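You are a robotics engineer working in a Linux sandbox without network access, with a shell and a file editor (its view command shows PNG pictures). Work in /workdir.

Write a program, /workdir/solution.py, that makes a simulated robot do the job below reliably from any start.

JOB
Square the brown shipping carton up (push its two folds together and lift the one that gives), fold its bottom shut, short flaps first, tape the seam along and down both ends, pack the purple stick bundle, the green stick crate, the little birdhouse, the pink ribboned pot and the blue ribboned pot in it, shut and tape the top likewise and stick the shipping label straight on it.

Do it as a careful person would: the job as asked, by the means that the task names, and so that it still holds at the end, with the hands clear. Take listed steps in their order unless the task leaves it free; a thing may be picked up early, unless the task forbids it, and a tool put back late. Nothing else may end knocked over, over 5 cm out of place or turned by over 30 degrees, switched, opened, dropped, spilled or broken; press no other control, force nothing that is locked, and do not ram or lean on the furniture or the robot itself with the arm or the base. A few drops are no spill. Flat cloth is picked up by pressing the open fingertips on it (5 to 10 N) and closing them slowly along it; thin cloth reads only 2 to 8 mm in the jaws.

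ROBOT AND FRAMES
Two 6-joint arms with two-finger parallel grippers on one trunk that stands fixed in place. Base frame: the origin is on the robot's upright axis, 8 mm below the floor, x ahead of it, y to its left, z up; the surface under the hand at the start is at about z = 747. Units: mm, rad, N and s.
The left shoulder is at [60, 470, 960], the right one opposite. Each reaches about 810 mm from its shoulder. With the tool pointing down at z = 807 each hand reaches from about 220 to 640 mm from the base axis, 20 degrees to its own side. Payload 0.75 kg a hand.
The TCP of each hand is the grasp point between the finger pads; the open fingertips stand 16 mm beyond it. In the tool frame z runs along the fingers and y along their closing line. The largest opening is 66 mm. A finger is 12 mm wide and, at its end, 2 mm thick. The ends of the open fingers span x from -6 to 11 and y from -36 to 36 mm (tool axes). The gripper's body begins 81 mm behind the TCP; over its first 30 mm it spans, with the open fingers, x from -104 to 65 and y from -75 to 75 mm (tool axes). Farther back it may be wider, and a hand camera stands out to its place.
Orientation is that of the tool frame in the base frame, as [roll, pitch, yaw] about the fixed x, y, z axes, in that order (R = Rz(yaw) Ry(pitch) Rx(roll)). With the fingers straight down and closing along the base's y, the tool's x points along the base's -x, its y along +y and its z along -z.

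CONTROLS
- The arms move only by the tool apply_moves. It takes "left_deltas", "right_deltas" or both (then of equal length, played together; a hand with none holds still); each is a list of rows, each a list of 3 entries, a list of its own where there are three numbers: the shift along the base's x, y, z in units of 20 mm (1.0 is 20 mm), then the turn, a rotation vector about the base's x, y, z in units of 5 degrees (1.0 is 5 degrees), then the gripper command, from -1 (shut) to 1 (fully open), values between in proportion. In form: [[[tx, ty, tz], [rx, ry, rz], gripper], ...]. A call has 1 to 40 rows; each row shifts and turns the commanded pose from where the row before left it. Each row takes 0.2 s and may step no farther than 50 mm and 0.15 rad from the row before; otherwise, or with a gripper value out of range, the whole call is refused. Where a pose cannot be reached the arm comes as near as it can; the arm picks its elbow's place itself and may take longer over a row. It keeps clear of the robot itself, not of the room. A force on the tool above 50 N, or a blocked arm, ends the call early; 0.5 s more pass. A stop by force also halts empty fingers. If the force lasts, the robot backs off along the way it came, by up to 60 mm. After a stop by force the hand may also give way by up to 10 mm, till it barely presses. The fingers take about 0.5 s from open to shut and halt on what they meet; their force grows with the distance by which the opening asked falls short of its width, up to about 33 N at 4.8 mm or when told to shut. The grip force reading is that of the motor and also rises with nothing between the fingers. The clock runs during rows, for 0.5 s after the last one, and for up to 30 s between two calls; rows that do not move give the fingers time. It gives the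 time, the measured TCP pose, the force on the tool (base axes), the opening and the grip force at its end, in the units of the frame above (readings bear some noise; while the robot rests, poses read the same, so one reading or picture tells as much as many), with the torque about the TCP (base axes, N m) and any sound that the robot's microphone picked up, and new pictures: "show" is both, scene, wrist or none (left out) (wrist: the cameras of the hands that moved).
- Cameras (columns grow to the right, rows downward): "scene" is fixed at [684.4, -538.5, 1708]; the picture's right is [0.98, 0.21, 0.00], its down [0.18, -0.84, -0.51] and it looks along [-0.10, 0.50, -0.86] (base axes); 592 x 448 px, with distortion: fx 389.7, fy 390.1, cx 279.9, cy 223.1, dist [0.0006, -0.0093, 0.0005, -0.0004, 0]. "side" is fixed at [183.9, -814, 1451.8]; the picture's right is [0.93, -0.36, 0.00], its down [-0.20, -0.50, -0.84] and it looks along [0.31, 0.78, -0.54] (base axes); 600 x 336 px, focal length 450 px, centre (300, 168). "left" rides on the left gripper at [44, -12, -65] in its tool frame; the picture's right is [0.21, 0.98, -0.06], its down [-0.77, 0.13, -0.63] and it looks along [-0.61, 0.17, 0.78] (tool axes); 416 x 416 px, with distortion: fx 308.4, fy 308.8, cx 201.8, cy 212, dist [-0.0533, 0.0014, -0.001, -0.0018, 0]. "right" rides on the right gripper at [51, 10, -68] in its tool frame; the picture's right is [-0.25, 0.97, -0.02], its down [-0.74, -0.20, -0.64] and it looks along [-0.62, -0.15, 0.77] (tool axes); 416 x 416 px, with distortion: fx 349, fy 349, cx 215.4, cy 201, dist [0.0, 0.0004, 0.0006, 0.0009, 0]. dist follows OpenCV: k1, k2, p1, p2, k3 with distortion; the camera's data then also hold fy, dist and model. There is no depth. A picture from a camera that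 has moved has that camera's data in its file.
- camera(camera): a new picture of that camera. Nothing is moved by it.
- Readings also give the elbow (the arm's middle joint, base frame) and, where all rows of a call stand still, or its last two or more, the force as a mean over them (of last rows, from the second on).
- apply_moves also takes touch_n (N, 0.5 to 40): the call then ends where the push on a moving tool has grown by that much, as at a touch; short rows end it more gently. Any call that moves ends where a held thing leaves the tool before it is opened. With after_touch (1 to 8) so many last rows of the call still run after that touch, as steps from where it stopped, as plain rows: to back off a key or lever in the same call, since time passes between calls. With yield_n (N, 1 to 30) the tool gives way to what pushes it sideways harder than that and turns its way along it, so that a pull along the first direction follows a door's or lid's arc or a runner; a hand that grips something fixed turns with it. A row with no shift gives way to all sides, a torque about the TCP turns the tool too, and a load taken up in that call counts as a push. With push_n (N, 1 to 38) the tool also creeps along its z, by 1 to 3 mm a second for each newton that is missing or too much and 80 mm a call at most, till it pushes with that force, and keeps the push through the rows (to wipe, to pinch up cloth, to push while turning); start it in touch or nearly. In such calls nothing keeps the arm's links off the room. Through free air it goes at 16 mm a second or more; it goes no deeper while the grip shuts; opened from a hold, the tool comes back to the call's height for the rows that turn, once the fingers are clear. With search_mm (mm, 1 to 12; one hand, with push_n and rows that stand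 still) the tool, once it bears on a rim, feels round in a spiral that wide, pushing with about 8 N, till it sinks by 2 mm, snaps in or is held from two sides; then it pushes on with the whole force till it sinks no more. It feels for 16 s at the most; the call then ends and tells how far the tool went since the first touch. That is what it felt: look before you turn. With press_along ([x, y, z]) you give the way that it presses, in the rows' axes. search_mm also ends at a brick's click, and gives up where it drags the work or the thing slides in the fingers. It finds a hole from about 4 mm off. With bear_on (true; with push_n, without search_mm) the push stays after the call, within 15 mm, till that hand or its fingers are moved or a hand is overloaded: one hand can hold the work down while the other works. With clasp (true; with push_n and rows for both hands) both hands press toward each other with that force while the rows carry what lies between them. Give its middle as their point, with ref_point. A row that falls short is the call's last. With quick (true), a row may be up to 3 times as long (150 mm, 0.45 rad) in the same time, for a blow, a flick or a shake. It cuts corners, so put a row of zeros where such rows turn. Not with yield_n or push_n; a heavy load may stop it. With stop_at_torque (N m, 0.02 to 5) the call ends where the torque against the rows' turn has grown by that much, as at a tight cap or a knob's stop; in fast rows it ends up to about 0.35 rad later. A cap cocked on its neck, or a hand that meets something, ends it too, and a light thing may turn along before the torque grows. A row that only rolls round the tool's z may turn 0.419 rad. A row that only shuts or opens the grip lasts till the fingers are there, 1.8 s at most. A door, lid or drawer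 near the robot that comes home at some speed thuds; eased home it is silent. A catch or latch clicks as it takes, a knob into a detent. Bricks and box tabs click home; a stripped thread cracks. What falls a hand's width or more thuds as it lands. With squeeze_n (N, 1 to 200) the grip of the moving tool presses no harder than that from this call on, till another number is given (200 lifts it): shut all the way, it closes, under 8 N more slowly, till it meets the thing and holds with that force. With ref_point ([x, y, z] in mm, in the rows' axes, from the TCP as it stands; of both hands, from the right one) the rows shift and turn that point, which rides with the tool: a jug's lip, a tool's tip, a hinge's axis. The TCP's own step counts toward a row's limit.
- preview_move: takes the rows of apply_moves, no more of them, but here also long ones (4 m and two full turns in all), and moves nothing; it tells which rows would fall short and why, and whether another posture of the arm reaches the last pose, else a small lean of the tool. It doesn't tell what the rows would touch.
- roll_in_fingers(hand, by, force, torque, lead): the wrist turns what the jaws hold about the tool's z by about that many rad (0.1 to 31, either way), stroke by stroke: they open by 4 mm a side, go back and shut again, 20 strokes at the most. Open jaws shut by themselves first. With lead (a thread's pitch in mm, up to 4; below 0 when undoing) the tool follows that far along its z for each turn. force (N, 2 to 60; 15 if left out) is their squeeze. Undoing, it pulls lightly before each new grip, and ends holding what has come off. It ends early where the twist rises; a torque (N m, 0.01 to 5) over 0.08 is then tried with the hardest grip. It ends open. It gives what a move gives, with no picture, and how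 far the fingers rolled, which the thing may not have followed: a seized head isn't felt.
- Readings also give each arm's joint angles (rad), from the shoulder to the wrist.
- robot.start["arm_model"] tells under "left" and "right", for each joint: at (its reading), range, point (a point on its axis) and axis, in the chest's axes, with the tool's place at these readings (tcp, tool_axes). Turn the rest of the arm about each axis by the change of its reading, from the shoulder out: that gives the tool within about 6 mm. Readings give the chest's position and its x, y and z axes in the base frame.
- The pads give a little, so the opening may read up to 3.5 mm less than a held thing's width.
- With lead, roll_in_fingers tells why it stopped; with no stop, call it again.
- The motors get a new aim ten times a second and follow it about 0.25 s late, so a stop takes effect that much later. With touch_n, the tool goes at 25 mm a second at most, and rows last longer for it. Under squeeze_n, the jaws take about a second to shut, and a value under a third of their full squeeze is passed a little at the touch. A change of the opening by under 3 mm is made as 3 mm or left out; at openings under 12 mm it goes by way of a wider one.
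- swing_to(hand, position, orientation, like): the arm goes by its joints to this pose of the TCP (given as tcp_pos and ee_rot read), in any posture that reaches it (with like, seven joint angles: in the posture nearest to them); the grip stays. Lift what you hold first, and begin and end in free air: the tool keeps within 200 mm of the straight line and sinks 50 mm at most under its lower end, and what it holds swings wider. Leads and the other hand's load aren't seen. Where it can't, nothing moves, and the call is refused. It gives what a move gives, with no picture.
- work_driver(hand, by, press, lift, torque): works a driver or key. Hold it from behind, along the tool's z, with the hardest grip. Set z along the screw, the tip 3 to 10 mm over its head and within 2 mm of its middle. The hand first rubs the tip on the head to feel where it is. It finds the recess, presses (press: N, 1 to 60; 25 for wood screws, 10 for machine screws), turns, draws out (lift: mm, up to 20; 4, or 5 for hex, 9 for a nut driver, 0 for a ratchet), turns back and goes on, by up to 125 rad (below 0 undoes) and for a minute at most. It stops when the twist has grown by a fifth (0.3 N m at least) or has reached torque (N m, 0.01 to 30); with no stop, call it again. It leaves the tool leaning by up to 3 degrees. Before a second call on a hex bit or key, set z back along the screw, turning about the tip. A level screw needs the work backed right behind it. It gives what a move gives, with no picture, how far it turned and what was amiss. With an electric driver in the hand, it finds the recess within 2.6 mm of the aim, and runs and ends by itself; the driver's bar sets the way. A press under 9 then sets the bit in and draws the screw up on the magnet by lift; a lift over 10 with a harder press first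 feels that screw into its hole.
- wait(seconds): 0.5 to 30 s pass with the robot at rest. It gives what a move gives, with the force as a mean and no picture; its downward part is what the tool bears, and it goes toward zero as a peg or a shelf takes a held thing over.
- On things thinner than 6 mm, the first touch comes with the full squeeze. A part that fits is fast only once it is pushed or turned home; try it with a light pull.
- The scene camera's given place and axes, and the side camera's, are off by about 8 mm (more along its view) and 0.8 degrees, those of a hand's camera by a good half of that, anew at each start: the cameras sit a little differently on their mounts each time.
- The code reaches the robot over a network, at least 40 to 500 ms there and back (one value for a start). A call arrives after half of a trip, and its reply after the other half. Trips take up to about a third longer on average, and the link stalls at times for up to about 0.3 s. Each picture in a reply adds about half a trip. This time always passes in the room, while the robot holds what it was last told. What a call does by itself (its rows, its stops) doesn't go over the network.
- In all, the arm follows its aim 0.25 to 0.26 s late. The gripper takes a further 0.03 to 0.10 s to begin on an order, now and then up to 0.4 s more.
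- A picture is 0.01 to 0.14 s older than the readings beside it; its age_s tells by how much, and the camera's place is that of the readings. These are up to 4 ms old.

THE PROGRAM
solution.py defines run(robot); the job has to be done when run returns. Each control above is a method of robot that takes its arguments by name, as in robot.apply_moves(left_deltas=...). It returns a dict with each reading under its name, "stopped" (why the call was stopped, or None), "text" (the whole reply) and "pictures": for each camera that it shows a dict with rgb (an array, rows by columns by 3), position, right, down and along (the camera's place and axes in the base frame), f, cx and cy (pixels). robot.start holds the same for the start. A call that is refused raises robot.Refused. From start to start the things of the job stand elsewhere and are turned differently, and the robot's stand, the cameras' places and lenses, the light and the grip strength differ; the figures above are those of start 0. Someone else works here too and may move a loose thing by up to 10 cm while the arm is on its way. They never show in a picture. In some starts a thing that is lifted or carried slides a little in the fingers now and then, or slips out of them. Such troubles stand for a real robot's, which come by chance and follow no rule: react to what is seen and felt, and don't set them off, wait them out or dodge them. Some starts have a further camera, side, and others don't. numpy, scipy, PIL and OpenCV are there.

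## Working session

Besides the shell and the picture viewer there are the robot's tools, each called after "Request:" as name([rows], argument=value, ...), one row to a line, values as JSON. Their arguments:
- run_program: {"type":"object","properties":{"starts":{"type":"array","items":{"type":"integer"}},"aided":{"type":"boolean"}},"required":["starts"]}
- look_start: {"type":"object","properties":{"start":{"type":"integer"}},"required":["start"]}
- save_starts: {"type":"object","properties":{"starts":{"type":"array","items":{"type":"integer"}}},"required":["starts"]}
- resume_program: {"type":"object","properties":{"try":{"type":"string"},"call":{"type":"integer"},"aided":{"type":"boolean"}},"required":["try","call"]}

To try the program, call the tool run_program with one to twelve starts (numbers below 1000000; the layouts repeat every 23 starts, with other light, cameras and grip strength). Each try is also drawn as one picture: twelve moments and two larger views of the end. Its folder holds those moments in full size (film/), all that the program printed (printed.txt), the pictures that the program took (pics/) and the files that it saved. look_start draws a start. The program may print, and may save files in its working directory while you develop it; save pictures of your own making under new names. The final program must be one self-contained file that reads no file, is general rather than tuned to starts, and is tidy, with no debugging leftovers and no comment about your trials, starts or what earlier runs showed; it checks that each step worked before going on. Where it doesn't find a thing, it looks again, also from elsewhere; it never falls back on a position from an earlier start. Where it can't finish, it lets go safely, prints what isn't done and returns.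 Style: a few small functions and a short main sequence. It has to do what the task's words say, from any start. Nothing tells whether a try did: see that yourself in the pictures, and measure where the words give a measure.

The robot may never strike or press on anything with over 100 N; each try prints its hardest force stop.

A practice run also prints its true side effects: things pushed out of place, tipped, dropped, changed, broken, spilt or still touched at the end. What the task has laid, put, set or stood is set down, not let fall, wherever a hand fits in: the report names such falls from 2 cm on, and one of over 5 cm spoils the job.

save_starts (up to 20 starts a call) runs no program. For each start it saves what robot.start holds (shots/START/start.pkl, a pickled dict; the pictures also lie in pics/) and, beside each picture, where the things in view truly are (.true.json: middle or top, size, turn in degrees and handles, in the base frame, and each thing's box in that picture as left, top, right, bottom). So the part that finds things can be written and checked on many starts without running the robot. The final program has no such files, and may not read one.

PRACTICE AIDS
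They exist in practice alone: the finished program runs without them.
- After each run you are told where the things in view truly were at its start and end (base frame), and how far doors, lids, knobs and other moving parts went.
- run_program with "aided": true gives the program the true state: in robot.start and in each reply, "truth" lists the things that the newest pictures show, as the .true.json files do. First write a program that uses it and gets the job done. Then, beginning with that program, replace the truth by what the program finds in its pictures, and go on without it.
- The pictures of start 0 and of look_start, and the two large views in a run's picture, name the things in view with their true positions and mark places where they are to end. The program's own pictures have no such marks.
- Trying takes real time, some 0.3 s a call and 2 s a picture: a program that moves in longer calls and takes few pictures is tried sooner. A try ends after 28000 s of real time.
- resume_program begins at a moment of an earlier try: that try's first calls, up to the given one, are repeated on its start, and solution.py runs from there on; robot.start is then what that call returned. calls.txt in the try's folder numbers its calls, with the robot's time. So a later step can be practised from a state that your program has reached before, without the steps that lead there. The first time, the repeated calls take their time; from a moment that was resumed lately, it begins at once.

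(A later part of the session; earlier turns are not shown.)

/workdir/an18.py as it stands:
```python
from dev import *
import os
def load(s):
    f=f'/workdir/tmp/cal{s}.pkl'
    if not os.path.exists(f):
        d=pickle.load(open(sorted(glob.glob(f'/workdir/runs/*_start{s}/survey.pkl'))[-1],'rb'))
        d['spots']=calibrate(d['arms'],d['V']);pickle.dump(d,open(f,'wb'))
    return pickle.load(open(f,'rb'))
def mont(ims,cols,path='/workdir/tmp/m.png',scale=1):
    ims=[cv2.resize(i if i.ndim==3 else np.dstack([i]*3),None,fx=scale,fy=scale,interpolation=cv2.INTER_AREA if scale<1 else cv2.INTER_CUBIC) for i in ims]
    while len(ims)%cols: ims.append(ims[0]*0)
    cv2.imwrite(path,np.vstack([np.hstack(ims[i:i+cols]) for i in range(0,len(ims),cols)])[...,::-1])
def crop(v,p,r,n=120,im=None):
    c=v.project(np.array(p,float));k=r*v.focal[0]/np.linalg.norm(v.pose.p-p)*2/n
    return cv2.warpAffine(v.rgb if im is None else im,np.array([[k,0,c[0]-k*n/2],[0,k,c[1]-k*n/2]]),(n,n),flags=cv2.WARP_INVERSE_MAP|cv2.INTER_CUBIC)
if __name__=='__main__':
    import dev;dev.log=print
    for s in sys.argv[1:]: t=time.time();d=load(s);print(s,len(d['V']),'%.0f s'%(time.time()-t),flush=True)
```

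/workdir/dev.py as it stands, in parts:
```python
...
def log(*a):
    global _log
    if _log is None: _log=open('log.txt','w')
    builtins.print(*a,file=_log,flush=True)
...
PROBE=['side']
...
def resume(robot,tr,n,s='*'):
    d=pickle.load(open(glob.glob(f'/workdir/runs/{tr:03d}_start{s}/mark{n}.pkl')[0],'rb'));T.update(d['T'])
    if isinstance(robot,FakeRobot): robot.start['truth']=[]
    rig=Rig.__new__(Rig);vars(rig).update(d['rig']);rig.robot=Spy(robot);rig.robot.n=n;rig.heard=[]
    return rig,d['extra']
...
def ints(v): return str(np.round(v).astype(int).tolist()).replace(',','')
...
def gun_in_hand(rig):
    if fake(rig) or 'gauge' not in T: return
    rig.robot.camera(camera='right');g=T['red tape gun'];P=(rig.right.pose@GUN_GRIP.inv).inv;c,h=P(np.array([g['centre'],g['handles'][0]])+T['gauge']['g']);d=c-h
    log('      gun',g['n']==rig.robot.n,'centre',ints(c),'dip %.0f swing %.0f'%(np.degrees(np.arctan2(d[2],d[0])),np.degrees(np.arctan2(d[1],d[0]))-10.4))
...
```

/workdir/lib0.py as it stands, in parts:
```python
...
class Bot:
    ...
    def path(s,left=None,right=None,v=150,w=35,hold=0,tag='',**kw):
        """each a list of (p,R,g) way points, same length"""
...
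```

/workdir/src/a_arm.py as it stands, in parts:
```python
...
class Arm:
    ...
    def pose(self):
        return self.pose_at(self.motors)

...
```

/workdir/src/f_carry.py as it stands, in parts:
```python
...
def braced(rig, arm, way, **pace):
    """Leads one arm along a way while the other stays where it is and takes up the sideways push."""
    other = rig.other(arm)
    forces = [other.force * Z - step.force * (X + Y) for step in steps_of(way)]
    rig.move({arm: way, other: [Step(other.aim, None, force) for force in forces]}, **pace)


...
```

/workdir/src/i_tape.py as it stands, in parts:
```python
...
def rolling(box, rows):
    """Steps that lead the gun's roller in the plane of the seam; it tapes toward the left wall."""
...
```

```bash
cd /workdir && cat src/k_label.py src/l_clear.py src/m_main.py dev.py; cat solution.py; cat show.sh ed.py
```

```text
# ---------------------------------------------------------------- the label

PEELING = [(-5, 0, 8), (-20, 0, 20), (-45, 0, 40), (-70, 0, 120)]
LAYING = [(14, 0, 90), (14, 0, 55), (7, 0, 35), (3, 0, 20), (1, 0, 7)]


def label_hold(heading, pitch):
    """A hand that pinches the label's free end, about its middle; x leads to the other end."""
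    R = turn(Z, heading) @ turn(Y, pitch) @ axes(X, x=Y)
    return placed(TIP, vec(-43, -np.clip(heading / 2, -24, 24), 0), R)


def dab(rig, spot, along, slants):
    """Presses the left fingertips on the label; returns the way off it."""
    way = rig.choose(rig.left, (pressing(spot(X * along), 40, 8, spot.yaw, *style) for style in product(slants, ROLLS)),
                     ("carton", "other arm"))
    rig.travel({rig.left: way})
    rig.go(rig.left, way[0], speed=50)
    return way[1]


def stick_label(rig):
    """Lays the label along the front flap with the right hand and presses it down with the left."""
    left, right = rig.arms
    park(rig, left)
    spot = rig.carton.pose @ level(-44, 0, LID, 90)
    pick_up(rig, right, "label", [label_hold(0, pitch) for pitch in (35, 28, 20)])
    feeder = remember(rig, "label", rig.things["label"])
    right.cargo = grid((-38, 38), (-20, 20), (16, 116))
    rig.go(right, [right.goal + feeder.R @ shift for shift in PEELING], speed=40)
    laying = [spot @ (label_hold(0, 20) + shift) for shift in LAYING]
    rig.travel({right: laying})
    rig.go(right, laying, speed=40);probe(rig,'laid')
    right.unload()
    rig.go(left, dab(rig, spot, 38, (30, 15)))
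    lift = dab(rig, spot, 0, (30, 15))
    rig.go(right, Step(right.goal + Z * 3, 9), None, None, right.goal + spot.R @ (-30, 0, 5), speed=30)
    rig.go(right, right.goal + spot.R @ (-60, 0, 45))
    park(rig, right)
    rig.go(left, lift)
    rig.go(left, dab(rig, spot, -38, (45, 55, 30)))
    remember(rig, "label", spot)
    del rig.room["label"]
    see(rig, "label")


# ---------------------------------------------------------------- making room

SQUARING_SPOTS = grid((430, 450, 465), range(-40, 121, 20), (-12, -6, 0))


def swept(rig, ways, blocks=()):
    """The points low over the table that hands on these ways and these blocks take up."""
    points = np.vstack([step.to(hand_points(30)) for step in steps_of(ways) if step.to] + [block.filling() for block in blocks])
    return points[points[:, 2] < rig.place.p[2] + 80]


def passage(box, end):
    return [box.but(pose=pose).bulk()[0] for pose in carried(box, end)]


def squaring_space(rig, flat):
    return swept(rig, squaring(flat), solids("flat carton", flat) + passage(opened(flat), rig.place + Z * FLAP_END))


def turning_space(rig):
    upturned, (lying, toppled) = Carton(rig.place + Z * FLAP_END, upper=SHUT), lying_down(rig.place)
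    return swept(rig, toppling(upturned, toppled, 32), passage(upturned, toppled) + passage(lying, rig.place + Z * LID))


def handy(rig, name, pose):
    """Tells whether a thing could be fetched from a pose in its turn; for a good, with the open carton at its place."""
    if name not in GOODS:
        return access(rig, rig.right, name, pose, 0, rig.blocks(rig.right, (name, "other arm"))) > 1
    before = list(GOODS)[:list(GOODS).index(name) + 1]
    blocks = rig.blocks(rig.left, ("flat carton", "other arm", *before)) + Carton(rig.place + Z * LID, 0, [SPREAD - 12] * 4, SHUT).bulk()
    return any(access(rig, arm, name, pose, tilt, blocks) > 1 for tilt, arm in product(TILTS[:5], rig.arms))


def in_the_way(rig, space):
    return [name for name in (*GOODS, "tape gun") if clearance(space, rig.room[name]) < 12]


def free_spots(rig, name, near, space):
    """Poses for a thing on the table, the nearest first, clear of a space and of all other things."""
    others = rig.blocks(rig.left, (name, "table", "other arm"))
    shifts = np.arange(-400, 401, 20)
    for *shift, yaw in sorted(grid(shifts, shifts, range(-90, 91, 15)), key=np.linalg.norm):
        pose = level(*near.p + (*shift, 0), near.yaw + yaw)
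        blocks = solids(name, pose)
        if (rig.table.distance(blocks[0].outline(0)).max() < -10
                and clearance(np.vstack([block.filling() for block in blocks]), others) > (22 if name in GOODS else 8)
                and clearance(space, blocks) > 20 and (name not in GOODS or handy(rig, name, pose))):
            yield pose


def put_aside(rig, name, space):
    """Moves a thing to the nearest free spot; tells whether a hand could do that."""
    def roomy(arm, pose, hold):
        return rig.leeway(arm, reaching(name, pose @ hold), rig.blocks(arm, (name, "other arm"))) > -2

    grips = [(arm, hold) for skew, tilt, arm in product((0, 15, -15, 30, -30), TILTS, rig.arms)
             for hold in holds(name, tilt, skew) if roomy(arm, rig.things[name], hold)]
    for spot in free_spots(rig, name, rig.things[name], space) if grips else ():
        for arm in rig.arms:
            fitting = [hold for hand, hold in grips if hand is arm and roomy(arm, spot, hold)]
            if fitting:
                log('aside',name,arm.name,ints(rig.things[name].p[:2]),'to',ints(spot.p[:2]),round(spot.yaw-rig.things[name].yaw))
                pick_up(rig, arm, name, fitting)
                rig.go(arm, arm.goal + Z * 70, speed=80)
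                set_down(rig, arm, spot)
                park(rig, arm)
                return True
    return False


def make_room(rig):
    """Moves aside what is in the way or hard to fetch; returns the pose for squaring the carton."""
    def bother(flat):
        moves = sum(1 if name in GOODS else 2.5 for name in in_the_way(rig, squaring_space(rig, flat)))
        return 150 * moves + apart(flat, rig.things["flat carton"])

    flat = min((level(x, y, rig.place.p[2], yaw) for x, y, yaw in SQUARING_SPOTS), key=bother);log('flat to',ints(flat.p),round(flat.yaw))
    gun_path = Block(rig.place @ Pose((0, -50, 60)), (60, 480, 40))
    space = np.vstack([squaring_space(rig, flat), turning_space(rig), gun_path.filling()])
    if "tape gun" in in_the_way(rig, squaring_space(rig, flat)) or not handy(rig, "tape gun", rig.things["tape gun"]):
        expect(put_aside(rig, "tape gun", squaring_space(rig, flat)), "the tape gun is in the way")
    for _ in range(9):
        awkward = [name for name in GOODS if name in in_the_way(rig, space) or not handy(rig, name, rig.things[name])]
        if not awkward:
            return flat
        if not any(put_aside(rig, name, space) for name in awkward):
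            space = np.vstack([space, Block(rig.things[awkward[0]], (130, 130, 60)).filling()]);log('stuck',awkward)
    raise Trouble("the table is too crowded")


def slide_flat(rig, goal):
    """Draws the flat carton over the table to a pose, with both hands bearing on it."""
    def drawing(arm, flat, slant, roll):
        spot = flat((30, 130 * arm.side - 85, 2 * CARD))
        bear, lift = pressing(spot, 50, 7, 120 * arm.side, slant, roll)
        motions = [flat.toward(goal, part) @ flat.inv for part in (0.5, 1)]
        return [bear, [carried_along(bear[-1], motion) for motion in motions], carried_along(lift, motions[-1])]

    def plan(flat):
        return {arm: rig.choose(arm, (drawing(arm, flat, *style) for style in product((0, 15, 30), ROLLS)),
                                ("flat carton", "table", "other arm")) for arm in rig.arms}

    for _ in range(4):
        if apart(rig.things["flat carton"], goal) < 12:
            return
        rig.move(approach(rig, "flat carton", plan), speed=50)
        see(rig, "flat carton", [view for arm in rig.arms for view in overlook(rig, arm, goal((0, 100 * arm.side - 85, 0)))])
    raise Trouble("the flat carton does not slide")


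# ---------------------------------------------------------------- the job

def prepare(rig):
    slide_flat(rig, make_room(rig))


def seal_bottom(rig):
    fold_shut(rig, rig.place + Z * FLAP_END)
    tape_seam(rig, next(free_spots(rig, "tape gun", rig.gun_home, turning_space(rig))))


def seal_top(rig):
    gather_flaps(rig)
    fold_shut(rig, rig.place + Z * LID)
    tape_seam(rig, next(free_spots(rig, "tape gun", rig.gun_home, rig.carton.bulk()[0].filling())))


JOB = [("finding the things", take_stock), ("making room", prepare), ("squaring the carton", square_up),
       ("standing it up", stand_up), ("shutting and taping its bottom", seal_bottom), ("turning it over", turn_over),
       ("packing it", pack), ("shutting and taping its top", seal_top), ("sticking the label on", stick_label)]


def let_go(rig):
    """Puts back what the hands hold and takes them clear of everything."""
    for arm in reversed(rig.arms):
        with suppress(Trouble):
            if not arm.held:
                rig.go(arm, Step(arm.aim, min(arm.width + 15, OPEN)), None)
            rig.go(arm, arm.goal @ Pose(-Z * 30) + Z * 70, speed=60)
        with suppress(Trouble):
            if arm.held:
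                set_down(rig, arm, rig.things[arm.held])
            park(rig, arm)


def persist(rig, step):
    """Tries a step a few times; returns what went wrong the last time, if it never worked."""
    for _ in range(4):
        try:
            return step(rig)
        except Trouble as trouble:
            complaint = trouble;trouble_log(rig,trouble)
            let_go(rig)
    return complaint


def run(robot):
    rig = Rig(robot)
    for k, (_, step) in enumerate(JOB):
        complaint = persist(rig, step)
        if complaint:
            print(f"Stopped, as {complaint}. Not done: {', '.join(what for what, _ in JOB[k:])}.")
            return
    print("The carton is packed, taped and labelled.")
"""practice helpers: loads src/*.py into one namespace, adds logging and truth"""
import sys,glob,pickle,builtins,time,traceback
for _f in sorted(glob.glob('/workdir/src/*.py')): exec(compile(open(_f).read(),_f,'exec'))
np.set_printoptions(precision=1,suppress=True,linewidth=200)
_log=None
def log(*a):
    global _log
    if _log is None: _log=open('log.txt','w')
    builtins.print(*a,file=_log,flush=True)
DOWN=axes(-Z,-X)
T={}
HALT=[1];KEEP=[1]
class Halt(Exception): pass
def halting(f):
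    def g(robot):
        try: f(robot)
        except (Halt,Trouble) as e: log('HALT',repr(e),[l.lineno for l in traceback.extract_tb(e.__traceback__)])
    return g
class Spy:
    def __init__(s,robot): s._r=robot;s.start=robot.start;s.Refused=robot.Refused;s.n=0;s.upd(robot.start);s.last=robot.start
    def upd(s,r):
        for x in r.get('truth') or []: T[x['name'].replace('brown shipping carton ','').replace('brown shipping ','')]=dict(x,n=s.n)
    def __getattr__(s,k):
        def f(**kw):
            try: r=getattr(s._r,k)(**kw)
            except s.Refused as e: log('REFUSED',k,e,np.degrees(kw.get('like',0)),[np.degrees(s.last[a+'_joint angles']) for a in('left','right')],s.last['text'][-600:]);raise
            s.n+=1;s.upd(r)
            if 'clock' in r: s.last=r
            if r.get('stopped'):
                log('!! STOP call',s.n,r['stopped'][:110])
                if HALT and 'force' in r['stopped']: raise Halt()
            for l in r['text'].split('\n'):
                if any(w in l.lower() for w in('sound','heard','thud','click','micro','short','reach')): log('  ~',s.n,l[:150])
            if k=='camera' and KEEP: pickle.dump(dict(pic=r['pictures'][kw['camera']],read={a:b for a,b in s.last.items() if a not in('pictures','arm_model','truth')},T=dict(T)),open(f"c{s.n:03d}_{kw['camera']}.pkl",'wb'))
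            return r
        return f
def short(k): return ''.join(w[0] for w in k.split())
def state(rig,tag='',*pics):
    for p in pics: rig.robot.camera(camera=p)
    c=T.get('carton',{});n=rig.robot.n
    log('##',n,tag,[int(x) for x in c.get('centre',[])],c.get('yaw'),c.get('tilt'),'' if c.get('n')==n else '?',' '.join(f"{short(k)}={v['now']:.0f}{'' if v['n']==n else '?'}" for k,v in sorted(T.items(),key=lambda kv:kv[0].split()[1:]+kv[0].split()) if 'now' in v))
def rep(rig,tag='',*arms):
    for a in arms or rig.arms:
        log('  ',rig.robot.n,tag,a.name,a.pose.p,'err',a.pose.p-a.goal.p,'dq',np.degrees(a.motors-a.aim),'w',a.width,'F',rig.robot.last[a.name+'_contact_force'])
CAL={(19,'left'):([.4,-.6,0,-1.8,-1,2.2],[-.7,1.2,-4.3]),(19,'right'):([.2,.4,-.7,-.8,1.1,1.],[1.9,0,-1.0]),(5,'left'):([.7,.4,-.3,-2.2,.9,3],[4.3,2.1,1.7]),(5,'right'):([.2,0,.1,-1.5,3.4,-.4],[11.7,3.3,.4]),(3,'left'):([-1.1,.1,.1,3.7,1.7,-1.2],[7.4,-3.1,.4]),(3,'right'):([1,.2,-.1,-3.1,1.1,-1.3],[4.9,2,1.9])}
def setup(robot,s=None):
    rig=Rig(Spy(robot))
    for a in rig.arms:
        if s is not None: a.offsets=np.radians(CAL[s,a.name][0]);a.base=Pose(a.mount+CAL[s,a.name][1])
        if robot.start[a.name+'_grip_force']>15: a.grip=0
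    return rig
class FakeRobot:
    """kinematics only"""
    class Refused(Exception): pass
    def __init__(s,n):
        import json
        s.start=pickle.load(open(f'/workdir/shots/{n}/start.pkl','rb'));tr=[]
        for f in sorted(glob.glob(f'/workdir/shots/{n}/pics/*.true.json')):
            d=json.load(open(f));tr+=d if isinstance(d,list) else d['things']
        s.start['truth']=tr;s.fake=True
    def __getattr__(s,k):
        return lambda **kw:dict(s.start,stopped=None,text='',truth=[])
def dry(run,n):
    import os;os.makedirs('/tmp/dry',exist_ok=True);os.chdir('/tmp/dry')
    def note(self,reply):
        self.reply=reply
        for a in self.arms: a.motors=a.aim.copy()
        return reply
    def swing(self,arm): arm.sure=True
    Rig.note=note;Rig.swing=swing
    try: run(FakeRobot(n))
    finally: print(open('log.txt').read())
def qs(rig,tag=''): log('   q',tag,*[np.degrees(a.aim).round() for a in rig.arms])
def thing(k): 
    t=T[k];log('   T',k,t['n'],t['centre'],t.get('yaw'),t.get('tilt'),t.get('handles',''),t.get('foot_top_z'))
PROBE=['side']
def probe(rig,tag=''):
    if isinstance(rig.robot._r,FakeRobot): return qs(rig,tag)
    if PROBE:
        state(rig,tag,*PROBE);log('      err',*[(a.pose.p-a.goal.p).round() for a in rig.arms],[a.width for a in rig.arms])
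def steps(rig,ways,**k):
    for st in zip(*ways.values()): rig.move({a:[s] for a,s in zip(ways,st)},**k);probe(rig)
FLIP=[False]
def mark(rig,tag='',**extra):
    n=rig.robot.n;log('== mark',n,tag)
    pickle.dump(dict(rig={k:v for k,v in vars(rig).items() if k not in('robot','reply')},T=dict(T),extra=extra),open(f'mark{n}.pkl','wb'))
def resume(robot,tr,n,s='*'):
    d=pickle.load(open(glob.glob(f'/workdir/runs/{tr:03d}_start{s}/mark{n}.pkl')[0],'rb'));T.update(d['T'])
    if isinstance(robot,FakeRobot): robot.start['truth']=[]
    rig=Rig.__new__(Rig);vars(rig).update(d['rig']);rig.robot=Spy(robot);rig.robot.n=n;rig.heard=[]
    return rig,d['extra']
TN={'flat carton':'carton','tape gun':'red tape gun','label':'shipping label'}
def ints(v): return str(np.round(v).astype(int).tolist()).replace(',','')
def seen_log(rig,name,pose,fit):
    t=T.get(TN.get(name,name));e=''
    if t and 'centre' in t:
        if name=='flat carton' and 'gauge' not in T: T['gauge']=dict(g=pose.p-t['centre']+Z*1.8)
        e='err '+ints((pose.p-t['centre']-T['gauge']['g'])[:2])
    log(rig.robot.n,'saw',name,ints(pose.p),round(pose.yaw),'%.2f'%fit,e)
def carton_log(rig,guess,box,fit,views):
    n=rig.robot.n;log(n,'box',ints(box.pose.p),'moved',ints((box.pose.p-guess.pose.p)[:2]),'%.0f'%(box.pose@guess.pose.inv).yaw,'shear %.0f'%box.shear,ints(box.upper),'%.2f'%fit,len(views))
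    if 'gauge' in T and views:
        W=[t['centre']+T['gauge']['g'] for k,t in T.items() if (k=='carton' or k.endswith('wall')) and t['n']>n-12]
        log('     true',*[f"{short(k)}={v['now']:.0f}" for k,v in sorted(T.items(),key=lambda kv:kv[0].split()[1:]+['blfr'.find(kv[0][0])*'x']) if 'now' in v and abs(v['now'])>1.5 and short(k) not in('lw','rw')],'walls off',*[ints(min((box.wall(i).p-w for i in range(4)),key=np.linalg.norm)) for w in W])
    ims=[]
    for v in views:
        im=v.rgb.copy();cv2.drawContours(im,cv2.findContours(silhouette(v,box.panels()),cv2.RETR_LIST,cv2.CHAIN_APPROX_NONE)[0],-1,(0,255,0),1);ims.append(im)
    if ims: cv2.imwrite(f'box{n:04d}.jpg',np.hstack(ims)[...,::-1]);pickle.dump((views,guess,box),open(f'box{n:04d}.pkl','wb'))
def keep(rig,V,spots): pickle.dump(dict(V=V,T=T,arms=rig.arms,spots=spots),open('survey.pkl','wb'))
def fake(rig): return isinstance(rig.robot._r,FakeRobot)
def gun_in_hand(rig):
    if fake(rig) or 'gauge' not in T: return
    rig.robot.camera(camera='right');g=T['red tape gun'];P=(rig.right.pose@GUN_GRIP.inv).inv;c,h=P(np.array([g['centre'],g['handles'][0]])+T['gauge']['g']);d=c-h
    log('      gun',g['n']==rig.robot.n,'centre',ints(c),'dip %.0f swing %.0f'%(np.degrees(np.arctan2(d[2],d[0])),np.degrees(np.arctan2(d[1],d[0]))-10.4))
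def stowed_log(rig,arm,name):
    if fake(rig) or 'gauge' not in T: return
    rig.robot.camera(camera=arm.name);t=T[name];log('   stowed',t['n']==rig.robot.n,ints(t['centre']+T['gauge']['g']-rig.things[name].p),'tilt',t.get('tilt'))
def job(rig,first=0,last=99):
    for k,(what,step) in list(enumerate(JOB))[first:last]:
        t=time.time();expect(not persist(rig,step),'gave up');mark(rig,f'{k} {what} %.0fs clock %.0f'%(time.time()-t,rig.robot.last['clock']))
def blind():
    """dry runs: kinematics only, things are where they are thought to be"""
    g=globals()
    def note(self,reply):
        self.reply=reply
        for a in self.arms: a.motors=a.aim.copy();a.width=a.grip or 25
        self.heard=['rip']
        return reply
    def swing(self,arm): arm.sure=True
    Rig.note=note;Rig.swing=swing;g['snap']=lambda rig,arm:None;g['probe']=lambda *a:0;g['see']=lambda rig,name,views=():rig.things[name]
    g['fit_carton']=lambda v,b,l:(b,1);g['carton_log']=lambda rig,a,b,f,v:log('   views',len(v))
    for k in THINGS: THINGS[k]=THINGS[k]._replace(widths=(-1,99))
def trouble_log(rig,e):
    log('TROUBLE',e,[l.name+str(l.lineno) for l in traceback.extract_tb(e.__traceback__)][1:]);probe(rig,'trouble');mark(rig,'trouble')
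View.opening=66
import sys; sys.path.insert(0,'/workdir')
from dev import *
KEEP.clear();PROBE[:]=[]
@halting
def run(robot):
    rig=resume(robot,81,738)[0];L,R=rig.arms
    gather_flaps(rig);fold_shut(rig, rig.place + Z * LID);box=rig.carton;take_gun(rig)
    up, half, onward, down, off = way = [rolling(box, rows) for rows in (UP_FIRST_END, TO_MIDDLE, TO_LAST_END, DOWN_LAST_END, TEARING_OFF)]
    rig.travel({R: way});gun_in_hand(rig);mark(rig)
    lay_tape(rig,up);lay_tape(rig,half);gun_in_hand(rig);step_aside(rig,box)
    for v in range(25,120,15):
        braced(rig,R,rolling(box,[(v,15,np.interp(v,(15,70,116),(0,15,40)),2,-7)]),speed=35);gun_in_hand(rig);rig.robot.camera(camera='left')
        log(v,ints(box.pose.inv(R.pose(R.contact))-Z*LID),ints(box.pose.inv(L.pose(TIP))-Z*LID),np.degrees(R.motors-R.aim),R.width,rig.robot.last['right_contact_force'])
d=${D:-$(sh last.sh)}; sed 's/[bflr][bt]f=-\?0?\? //g; s/ dq \[[^]]*\]//; s/\. / /g; s/\.\]/]/g; s/  */ /g; s/rip, /r/g; s/ ribboned//; s/ stick / /' $d/log.txt | tr '\n' '@' | sed 's/@ err/ err/g; s/@ true/ true/g; s/@ ~ [0-9]* heard:/ ~/g' | tr '@' '\n' | sed "s, [lr]w=[0-9]*?\?,,g; s, [bflr][bt]f=-\?[012]?\? , ,g; s, [bflr][bt]f=-\?[012]?\? , ,g; s, [bflr]bf=9[01]?\?,,g" | cut -c1-190; cp $d/film.png tmp/m.png
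import glob
def sub(p,*pairs):
    p=(glob.glob('/workdir/src/'+p+'*') or ['/workdir/'+p])[0];s=open(p).read()
    for a,b in zip(pairs[::2],pairs[1::2]):
        assert s.count(a)==1,(p,a,s.count(a));s=s.replace(a,b)
    open(p,'w').write(s)
def put(p,name,text):
    """replaces a top-level def"""
    import re
    p=(glob.glob('/workdir/src/'+p+'*') or ['/workdir/'+p])[0];s=open(p).read()
    m=re.search(r'^def '+name+r'\(.*?(?=\n+\S|\n*\Z)',s,re.S|re.M);assert m,name
    s=s[:m.start()]+text.strip('\n')+s[m.end():] if text else s[:m.start()].rstrip('\n')+s[m.end():]
    open(p,'w').write(s)
```

```bash
cd /workdir && cat last.sh; sh show.sh | tail -32; ls runs | tail -12; du -sh runs; df -h /workdir | tail -1
```

```text
ls -td /workdir/runs/*/ | head -1
768 box [372 -16 780] moved [3 1] -0 shear 0 [-6 -38 -14 -41] 0.95 4 true btf=-11 ltf=-40 ftf=-5 rtf=-42 bw=92 walls off [0 -1 0] [-1 3 0] [0 1 0] [-1 1 0]
782 box [382 -31 780] moved [2 -3] -1 shear 0 [-6 55 -13 95] 0.95 2 true btf=-12 ltf=50 ftf=-6 rtf=96 bw=92 walls off [2 -5 0] [0 0 0] [2 -2 0] [0 -2 0]
800 box [399 -24 780] moved [17 6] 8 shear 0 [90 90 90 90] 0.99 2 true btf=90 ltf=90 ftf=90 rtf=90 bw=91 walls off [1 1 0] [-2 3 0] [0 3 0]
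807 saw tape gun [518 -334 757] 8 0.95 err [-4 2]
810 grip tape gun right 21.8
 gun True centre [3 0 0] dip -2 swing 0
== mark 819  ~ rsnap, rip
 roller [0 -130 -6] ~ rrrip ~ rip
 roller [2 13 19]
 gun True centre [-2 8 2] dip -4 swing 17
 gun True centre [-2 8 2] dip -4 swing 17
25 [0 24 16] [52 42 7] [ 0.1 -0.1 0.2 -1.1 -0.3 -0.4] 25.9 [-4.5, -10.4, 6.8] ~ rip
 gun True centre [-2 10 2] dip -4 swing 17
40 [-3 41 12] [52 42 7] [ 0.5 0.1 0.2 -0.3 -0.1 -0.9] 25.9 [-3.1, -11.1, 6.0] ~ rip
 gun True centre [-2 8 2] dip -4 swing 16
55 [-4 57 10] [52 42 7] [ 0.4 0.3 0.2 0.1 0.3 -0.6] 25.9 [-2.8, -12.3, 5.9] ~ rip
 gun True centre [-1 8 2] dip -4 swing 17
70 [-5 73 7] [52 42 7] [ 0.3 0.4 0.5 -0.3 0.4 0.5] 25.9 [-2.3, -12.5, 3.9]
 gun True centre [-1 8 3] dip -4 swing 16
85 [-8 91 2] [52 42 7] [0.5 0.6 0.7 0.4 0.4 1 ] 25.4 [-3.2, -14.6, 1.8]
 gun True centre [0 6 3] dip -4 swing 13
100 [-8 108 0] [52 42 7] [0.6 0.6 1 0 0.1 2 ] 24.6 [-1.4, -15.1, 1.3]
 gun True centre [2 4 4] dip -3 swing 12
115 [-7 124 -1] [52 42 7] [0.6 0.8 0.6 0.3 0.1 2.5] 24.3 [-0.3, -16.2, 1.3]
076_start4
076_start5
076_start6
076_start7
076_start8
076_start9
077_start7
078_start7
079_start7
080_start7
081_start7
082_start7
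2.4G	runs
/dev/vda        252G  4.5G   77G   6% /
```

```bash
cd /workdir && grep -h "gun \(True\|False\)" runs/*/log.txt | sed 's/  */ /g' | sort | uniq -c | sort -k1nr | head -5; for d in runs/07[79]* runs/081*; do echo $d; grep -A12 "grip tape gun" $d/log.txt | sed 's/  */ /g; s/rip, /r/g' | cut -c1-120 | tr '\n' '|' | cut -c1-900; echo; done
```

```text
      2  gun True centre [-2 8 2] dip -4 swing 17
      1  gun True centre [ 1.6 -0.1 3.8] dip 2 swing 0
      1  gun True centre [ 2.3 -0.2 2.2] dip 0 swing -1
      1  gun True centre [ 2.3 -0.2 2.6] dip 1 swing 0
      1  gun True centre [ 2.4 -1. 1.9] dip 1 swing -1
runs/077_start7
345 grip tape gun right 21.8|tape leeway [29, 30, 30, 29]| gun True centre [1 0 1] dip -2 swing 0| ~ 354 heard: rrrrrrip| ~ 355 heard: rrip|## 356 mid [329, -80, 869] -50.0 90 bbf=90 fbf=90 lbf=90 rbf=90 btf=-1? ftf=1? ltf=0 rtf=0? bw=91 lw=89 rw=89?| err [-3. 2. 4.] [-2. 0. 1.] [65.9, 21.8]| ~ 366 heard: rrrrip|## 369 down [330, -81, 869] -50.0 90 bbf=90 fbf=90 lbf=90 rbf=90 btf=0 ftf=1? ltf=0? rtf=0? bw=91 lw=89 rw=89?| err [-2. -3. 3.] [ 1. 2. -2.] [65.9, 21.8]| gun True centre [4 -4 6] dip 0 swing 0| ~ 372 heard: snap|383 saw tape gun [497 -334 757] -6 0.96 err [-3 2]|

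runs/079_start7
355 grip tape gun right 21.8| gun True centre [2 1 1] dip -2 swing 1| ~ 365 heard: rip| roller [1 -130 -3]| ~ 366 heard: rrrrrrip| roller [2 19 18]| ~ 374 heard: rrrrrip| roller [-4 155 3]| ~ 376 heard: rip| roller [0 129 -59]| ~ 377 heard: snap|## 378 down [331, -80, 869] -50.0 90 bbf=90 fbf=90 lbf=90 rbf=90 btf=2 ftf=-0? ltf=0? rtf=0? bw=92 lw=88 rw=88?| err [-1. -1. 3.] [ 2. -1. -5.] [65.8, 22.2]|

runs/081_start7
811 grip tape gun right 21.8| gun True centre [9 2 1] dip -2 swing 1| ~ 820 heard: rsnap, rip| roller [1 -130 -3]| ~ 821 heard: rrip| ~ 822 heard: rip| roller [1 10 16]| ~ 830 heard: rrrsnap| roller [-4 156 6]| ~ 832 heard: rsnap, rip| roller [-2 130 -59]| ~ 833 heard: snap|## 834 down [467, 37, 785] -47.0 90 bbf=90? fbf=90 lbf=90 rbf=90? btf=90 ftf=90 ltf=90 rtf=90 bw=91 lw=89 rw=89?|
```

```bash
cd /workdir && cat > solution.py <<'E'
import sys; sys.path.insert(0,'/workdir')
from dev import *
KEEP.clear();PROBE[:]=[]
@halting
def run(robot):
    rig=resume(robot,82,819)[0];L,R=rig.arms;box=rig.carton
    for row in UP_FIRST_END+TO_MIDDLE:
        braced(rig,R,rolling(box,[row]),speed=35)
        log(row,ints(box.pose.inv(R.pose(R.contact))-Z*LID),R.width,ints(rig.robot.last['right_contact_force']));gun_in_hand(rig);rig.robot.camera(camera='side')
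E
```

```text
(no output)
```

Request:
resume_program(try="082", call=819, aided=true)

```text
refused: try: one of 076_start11, 076_start6, 076_start4, 076_start0, 076_start1, 076_start2, 077_start7, 078_start7, 079_start7, 080_start7, 081_start7, 082_start7
```

```bash
cd /workdir && sh show.sh | tr '\n' '@' | sed 's/@ gun True centre//g' | tr '@' '\n'
```

```text
768 box [372 -16 780] moved [3 1] -0 shear 0 [-6 -38 -14 -41] 0.95 4 true btf=-11 ltf=-40 ftf=-5 rtf=-42 bw=92 walls off [0 -1 0] [-1 3 0] [0 1 0] [-1 1 0]
782 box [382 -31 780] moved [2 -3] -1 shear 0 [-6 55 -13 95] 0.95 2 true btf=-12 ltf=50 ftf=-6 rtf=96 bw=92 walls off [2 -5 0] [0 0 0] [2 -2 0] [0 -2 0]
800 box [399 -24 780] moved [17 6] 8 shear 0 [90 90 90 90] 0.99 2 true btf=90 ltf=90 ftf=90 rtf=90 bw=91 walls off [1 1 0] [-2 3 0] [0 3 0]
807 saw tape gun [518 -334 757] 8 0.95 err [-4 2]
810 grip tape gun right 21.8 [3 0 0] dip -2 swing 0
== mark 819  ~ rsnap, rip
 roller [0 -130 -6] ~ rrrip ~ rip
 roller [2 13 19] [-2 8 2] dip -4 swing 17 [-2 8 2] dip -4 swing 17
25 [0 24 16] [52 42 7] [ 0.1 -0.1 0.2 -1.1 -0.3 -0.4] 25.9 [-4.5, -10.4, 6.8] ~ rip [-2 10 2] dip -4 swing 17
40 [-3 41 12] [52 42 7] [ 0.5 0.1 0.2 -0.3 -0.1 -0.9] 25.9 [-3.1, -11.1, 6.0] ~ rip [-2 8 2] dip -4 swing 16
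55 [-4 57 10] [52 42 7] [ 0.4 0.3 0.2 0.1 0.3 -0.6] 25.9 [-2.8, -12.3, 5.9] ~ rip [-1 8 2] dip -4 swing 17
70 [-5 73 7] [52 42 7] [ 0.3 0.4 0.5 -0.3 0.4 0.5] 25.9 [-2.3, -12.5, 3.9] [-1 8 3] dip -4 swing 16
85 [-8 91 2] [52 42 7] [0.5 0.6 0.7 0.4 0.4 1 ] 25.4 [-3.2, -14.6, 1.8] [0 6 3] dip -4 swing 13
100 [-8 108 0] [52 42 7] [0.6 0.6 1 0 0.1 2 ] 24.6 [-1.4, -15.1, 1.3] [2 4 4] dip -3 swing 12
115 [-7 124 -1] [52 42 7] [0.6 0.8 0.6 0.3 0.1 2.5] 24.3 [-0.3, -16.2, 1.3]
```

Request:
resume_program(try="082_start7", call=819, aided=true)

```text
start 7: the program ran to its end; ended at 2053 s after 36 calls; force stops 0; side effects: pc carton back top is still touched; pc carton front top is still touched; pc gun is still touched; picture: runs/083_start7/film.png
truly, at the start (base frame, mm): brown shipping carton middle [428.0, 75.0, 735.0], turned -85.0 degrees; purple stick bundle middle [338.0, 268.0, 745.0], turned -67.0 degrees; brown shipping carton inside top [383.0, 71.0, 821.0], turned -85.0 degrees; green stick crate middle [441.0, 288.0, 749.0], turned 172.0 degrees; little birdhouse middle [619.0, 356.0, 764.0], turned -35.0 degrees; pink ribboned pot middle [545.0, 378.0, 763.0], turned -1.0 degrees; blue ribboned pot middle [417.0, 375.0, 763.0], turned -140.0 degrees; shipping label middle [727.0, -279.0, 808.0], turned -89.0 degrees; brown shipping carton back bottom flap middle [349.0, -103.0, 744.0], turned to 0.0 degrees (shut 90.0, open 0.0); brown shipping carton front bottom flap middle [334.0, 67.0, 735.0], turned to 0.0 degrees (shut 90.0, open 0.0); brown shipping carton back wall middle [442.0, -95.0, 744.0], turned to 178.0 degrees (shut 90.0, open 0.0); brown shipping carton left bottom flap middle [335.0, 102.0, 741.0], turned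 to 0.0 degrees (shut 90.0, open 0.0); brown shipping carton left wall middle [425.0, 110.0, 741.0], turned to 2.0 degrees (shut 90.0, open 0.0); brown shipping carton back top flap middle [536.0, -87.0, 744.0], turned to 0.0 degrees (shut 90.0, open 0.0); brown shipping carton front top flap middle [521.0, 83.0, 735.0], turned to 0.0 degrees (shut 90.0, open 0.0); brown shipping carton left top flap middle [514.0, 117.0, 741.0], turned to 0.0 degrees (shut 90.0, open 0.0)
truly, at the end (base frame, mm): brown shipping carton middle [465.0, 36.0, 785.0], turned -49.0 degrees; purple stick bundle middle [373.0, 3.0, 752.0], turned 177.0 degrees; brown shipping carton inside top [400.0, -21.0, 741.0], turned -49.0 degrees; green stick crate middle [418.0, -84.0, 756.0], turned 102.0 degrees; little birdhouse middle [376.0, 54.0, 771.0], turned 86.0 degrees; pink ribboned pot middle [353.0, -50.0, 767.0], turned -140.0 degrees; blue ribboned pot middle [473.0, -53.0, 770.0], turned -147.0 degrees; shipping label middle [727.0, -279.0, 808.0], turned -89.0 degrees; brown shipping carton left top flap middle [348.0, 37.0, 832.0], turned to 90.0 degrees (shut 90.0, open 0.0); red tape gun middle [418.0, -46.0, 990.0], turned 84.0 degrees; brown shipping carton left wall middle [319.0, 69.0, 785.0], turned to 89.4 degrees (shut 90.0, open 0.0); brown shipping carton back top flap middle [368.0, -51.0, 836.0], turned to 90.3 degrees (shut 90.0, open 0.0); brown shipping carton front top flap middle [432.0, 8.0, 836.0], turned to 90.3 degrees (shut 90.0, open 0.0); brown shipping carton left bottom flap middle [348.0, 37.0, 738.0], turned to 89.7 degrees (shut 90.0, open 0.0); brown shipping carton back wall middle [335.0, -80.0, 785.0], turned to 90.6 degrees (shut 90.0, open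 0.0); brown shipping carton back bottom flap middle [368.0, -51.0, 735.0], turned to 90.0 degrees (shut 90.0, open 0.0)
truly, parts that move: brown shipping carton back bottom flap turns from 90 (shut) to 0 (open) degrees: 0 at the start, 0 to 90 on the way, 90 at the end; brown shipping carton front bottom flap turns from 90 (shut) to 0 (open) degrees: 0 at the start, 0 to 90 on the way, 90 at the end; brown shipping carton back wall turns from 90 (shut) to 0 (open) degrees: 178 at the start, 90.6 to 178 on the way, 90.6 at the end; brown shipping carton left bottom flap turns from 90 (shut) to 0 (open) degrees: 0 at the start, 0 to 89.8 on the way, 89.7 at the end; brown shipping carton left wall turns from 90 (shut) to 0 (open) degrees: 2 at the start, 2 to 89.4 on the way, 89.4 at the end; brown shipping carton back top flap turns from 90 (shut) to 0 (open) degrees: 0 at the start, -43.6 to 90.3 on the way, 90.3 at the end; brown shipping carton front top flap turns from 90 (shut) to 0 (open) degrees: 0 at the start, -40 to 90.3 on the way, 90.3 at the end; brown shipping carton left top flap turns from 90 (shut) to 0 (open) degrees: 0 at the start, -39.9 to 97.2 on the way, 90 at the end
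```

```bash
cd /workdir && sh show.sh | tr '\n' '@' | sed 's/@ gun True centre//g' | tr '@' '\n'; ls runs/083_start7/pics | grep side.png | tr '\n' ' '
```

```text
(-185, 30, -30) [1 -185 28] 21.8 [4 0 2] [2 1 1] dip -2 swing 0
(-175, -52, -30) [-1 -175 -54] 21.8 [-1 0 2] [3 1 0] dip -1 swing 0
(-150, -52, -30) [0 -151 -51] 21.8 [14 4 -14] [4 1 1] dip -1 swing 1 ~ rip
(-136, -52, -30, 6) [1 -133 -51] 22.1 [16 0 -13] [3 2 1] dip -2 swing 2 ~ snap, rip
(-136, -25, -30, 6, 2) [0 -130 -24] 22.1 [14 0 -15] [2 3 1] dip -2 swing 4
(-136, -5, -30, 4, 2) [0 -130 -3] 22.2 [12 2 -14] [3 4 1] dip -2 swing 4
(-136, 22, -30, 0, 2) [-1 -131 24] 22.2 [-2 -1 -14] [3 4 1] dip -2 swing 4
(-118, 22, -30, 1, 1) [0 -115 25] 22.2 [14 3 -13] [4 2 1] dip -2 swing 3 ~ rip
(-116, 15, -28, 1, -6) [-1 -113 18] 21.8 [10 2 3] [5 1 2] dip -1 swing 0 ~ rrip
(-90, 15, -15, 2, -7) [-3 -83 17] 21.8 [10 4 -2] [4 0 2] dip -2 swing -0 ~ rip
(-50, 15, 0, 2, -7) [-4 -43 19] 21.8 [0 -4 -4] [5 -1 3] dip -1 swing -0 ~ rrip
(15, 15, 0, 2, -7) [0 21 19] 21.8 [-4 -10 9] [6 0 3] dip -1 swing 0
892_side.png 895_side.png 898_side.png 901_side.png 904_side.png 907_side.png 910_side.png 913_side.png 916_side.png 919_side.png 922_side.png 925_side.png 
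```

```bash
cd /workdir && cat > solution.py <<'E'
import sys; sys.path.insert(0,'/workdir')
from dev import *
KEEP.clear();PROBE[:]=[]
@halting
def run(robot):
    rig=resume(robot,82,819)[0];L,R=rig.arms;box=rig.carton
    for rows in UP_FIRST_END,TO_MIDDLE[:3],TO_MIDDLE[3:5],TO_MIDDLE[5:]:
        braced(rig,R,rolling(box,rows),speed=35)
        log(rows[-1],ints(box.pose.inv(R.pose(R.contact))-Z*LID),R.width,ints(rig.robot.last['right_contact_force']));gun_in_hand(rig);rig.robot.camera(camera='side');rig.robot.camera(camera='scene')
E
python3 - <<'E'
import cv2,numpy as np
ims=[cv2.imread(f'/workdir/runs/083_start7/pics/{n}_side.png')[40:240,200:440] for n in (901,907,910,916,919,925)]
cv2.imwrite('/workdir/tmp/m.png',cv2.resize(np.vstack([np.hstack(ims[:3]),np.hstack(ims[3:])]),None,fx=1.7,fy=1.7,interpolation=cv2.INTER_CUBIC))
E
```

```text
(no output)
```

View /workdir/tmp/m.png

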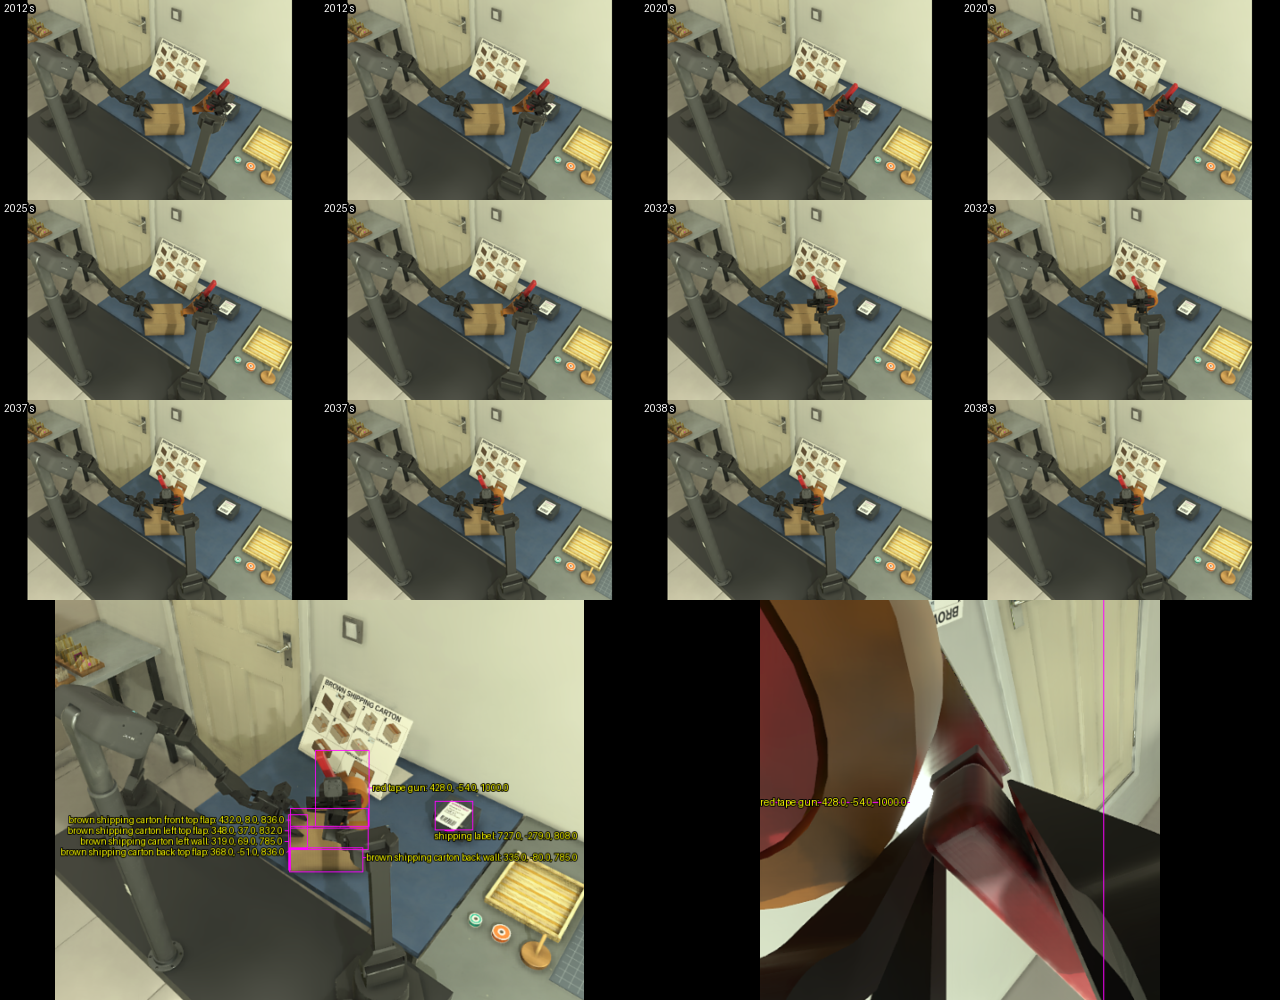

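Request:
resume_program(try="082_start7", call=819, aided=true)

```text
start 7: the program ran to its end; ended at 2038 s after 16 calls; force stops 0; side effects: pc carton back top is still touched; pc carton front top is still touched; pc gun is still touched; picture: runs/084_start7/film.png
truly, at the start (base frame, mm): brown shipping carton middle [428.0, 75.0, 735.0], turned -85.0 degrees; purple stick bundle middle [338.0, 268.0, 745.0], turned -67.0 degrees; brown shipping carton inside top [383.0, 71.0, 821.0], turned -85.0 degrees; green stick crate middle [441.0, 288.0, 749.0], turned 172.0 degrees; little birdhouse middle [619.0, 356.0, 764.0], turned -35.0 degrees; pink ribboned pot middle [545.0, 378.0, 763.0], turned -1.0 degrees; blue ribboned pot middle [417.0, 375.0, 763.0], turned -140.0 degrees; shipping label middle [727.0, -279.0, 808.0], turned -89.0 degrees; brown shipping carton back bottom flap middle [349.0, -103.0, 744.0], turned to 0.0 degrees (shut 90.0, open 0.0); brown shipping carton front bottom flap middle [334.0, 67.0, 735.0], turned to 0.0 degrees (shut 90.0, open 0.0); brown shipping carton back wall middle [442.0, -95.0, 744.0], turned to 178.0 degrees (shut 90.0, open 0.0); brown shipping carton left bottom flap middle [335.0, 102.0, 741.0], turned to 0.0 degrees (shut 90.0, open 0.0); brown shipping carton left wall middle [425.0, 110.0, 741.0], turned to 2.0 degrees (shut 90.0, open 0.0); brown shipping carton back top flap middle [536.0, -87.0, 744.0], turned to 0.0 degrees (shut 90.0, open 0.0); brown shipping carton front top flap middle [521.0, 83.0, 735.0], turned to 0.0 degrees (shut 90.0, open 0.0); brown shipping carton left top flap middle [514.0, 117.0, 741.0], turned to 0.0 degrees (shut 90.0, open 0.0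)
truly, at the end (base frame, mm): brown shipping carton middle [465.0, 36.0, 785.0], turned -49.0 degrees; shipping label middle [727.0, -279.0, 808.0], turned -89.0 degrees; brown shipping carton left top flap middle [348.0, 37.0, 832.0], turned to 90.0 degrees (shut 90.0, open 0.0); red tape gun middle [428.0, -54.0, 1000.0], turned -35.0 degrees; brown shipping carton left wall middle [319.0, 69.0, 785.0], turned to 89.4 degrees (shut 90.0, open 0.0); brown shipping carton back top flap middle [368.0, -51.0, 836.0], turned to 90.3 degrees (shut 90.0, open 0.0); brown shipping carton front top flap middle [432.0, 8.0, 836.0], turned to 90.3 degrees (shut 90.0, open 0.0); brown shipping carton back wall middle [335.0, -80.0, 785.0], turned to 90.6 degrees (shut 90.0, open 0.0); brown shipping carton right top flap middle [452.0, -81.0, 832.0], turned to 90.0 degrees (shut 90.0, open 0.0); brown shipping carton right wall middle [481.0, -113.0, 785.0], turned to 89.4 degrees (shut 90.0, open 0.0)
truly, parts that move: brown shipping carton back bottom flap turns from 90 (shut) to 0 (open) degrees: 0 at the start, 0 to 0 on the way, 0 at the end; brown shipping carton front bottom flap turns from 90 (shut) to 0 (open) degrees: 0 at the start, 0 to 0 on the way, 0 at the end; brown shipping carton back wall turns from 90 (shut) to 0 (open) degrees: 178 at the start, 90.6 to 178 on the way, 90.6 at the end; brown shipping carton left bottom flap turns from 90 (shut) to 0 (open) degrees: 0 at the start, 0 to 0 on the way, 0 at the end; brown shipping carton left wall turns from 90 (shut) to 0 (open) degrees: 2 at the start, 2 to 89.4 on the way, 89.4 at the end; brown shipping carton back top flap turns from 90 (shut) to 0 (open) degrees: 0 at the start, 0 to 90.3 on the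 way, 90.3 at the end; brown shipping carton front top flap turns from 90 (shut) to 0 (open) degrees: 0 at the start, 0 to 90.3 on the way, 90.3 at the end; brown shipping carton left top flap turns from 90 (shut) to 0 (open) degrees: 0 at the start, 0 to 90 on the way, 90 at the end
```

```bash
cd /workdir && sh show.sh | tr '\n' '@' | sed 's/@ gun True centre//g' | tr '@' '\n'
```

```text
 ~ 820 heard: rsnap, rip
(-136, -5, -30, 4, 2) [0 -130 -6] 22.1 [12 2 -14] [2 4 1] dip -2 swing 4 ~ rip
(-116, 15, -28, 1, -6) [0 -128 12] 21.8 [12 -2 3] [3 2 1] dip -1 swing 1
(-50, 15, 0, 2, -7) [-5 -74 9] 26.4 [3 -10 -6] [-3 10 0] dip -5 swing 18 ~ rip
(15, 15, 0, 2, -7) [2 11 18] 26.2 [-4 -10 10] [-2 10 2] dip -5 swing 18
```

```bash
cd /workdir && cat an28.py; ls runs/079_start7/box*.pkl runs/077_start7/box*.pkl runs/081_start7/box*.pkl | sed 's,runs/,,; s,_start7/box,:,; s,.pkl,,' | tr '\n' ' '
```

```text
from an18 import *
def unrolled(V,b):
    out=[]
    for fr,n,h in ((Pose((0,-123.5,0),turn(X,90)),-Y,52),(Pose((0,0,LID)),Z,123),(Pose((0,123.5,0),turn(X,-90)),Y,52)):
        P=(b.pose@fr)(grid(np.arange(-90,90),np.arange(-h,h),(0,)).reshape(180,-1,3));c=P.mean((0,1))
        def q(v):
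            m=v.project(P).astype(np.float32);return cv2.remap(np.float32(classified(v)!=SHADES.index('dark')),m,None,0)[50:130].mean()**3*(unit(v.pose.p-c)@b.pose.R@n)
        v=max(V,key=q);out.append(cv2.remap(v.rgb,v.project(P).astype(np.float32),None,1))
    return np.hstack(out)
if __name__=='__main__':
    ims=[]
    for f in sys.argv[1:]:
        a=f.split(':');V,g,b=pickle.load(open(glob.glob('runs/%03d_start%s/box%04d.pkl'%(int(a[0]),a[1],int(a[2])))[0],'rb'));ims.append(unrolled(V,b));print(ints(100*tape_tints(V,b)))
    mont(ims,2,scale=1.6)
077:0277 077:0303 077:0319 077:0339 077:0403 079:0321 079:0349 079:0410 079:0444 079:0471 079:0496 081:0474 081:0500 081:0565 081:0608 081:0651 081:0694 081:0738 081:0763 081:0779 081:0803 081:0865 
```

```bash
cd /workdir && python3 an28.py 77:7:403 79:7:410 81:7:865
```

```text
[78 79 81 80 79 80 74 76 76 78 81 81 80 80 79 77 79 75 76 62 58 0 0]
[78 79 79 79 79 78 72 72 72 73 76 77 77 77 77 76 78 73 73 62 59 27 23]
[74 76 79 81 81 82 82 81 80 80 82 84 81 15 0 0 0 0 1 37 35 13 18]
```

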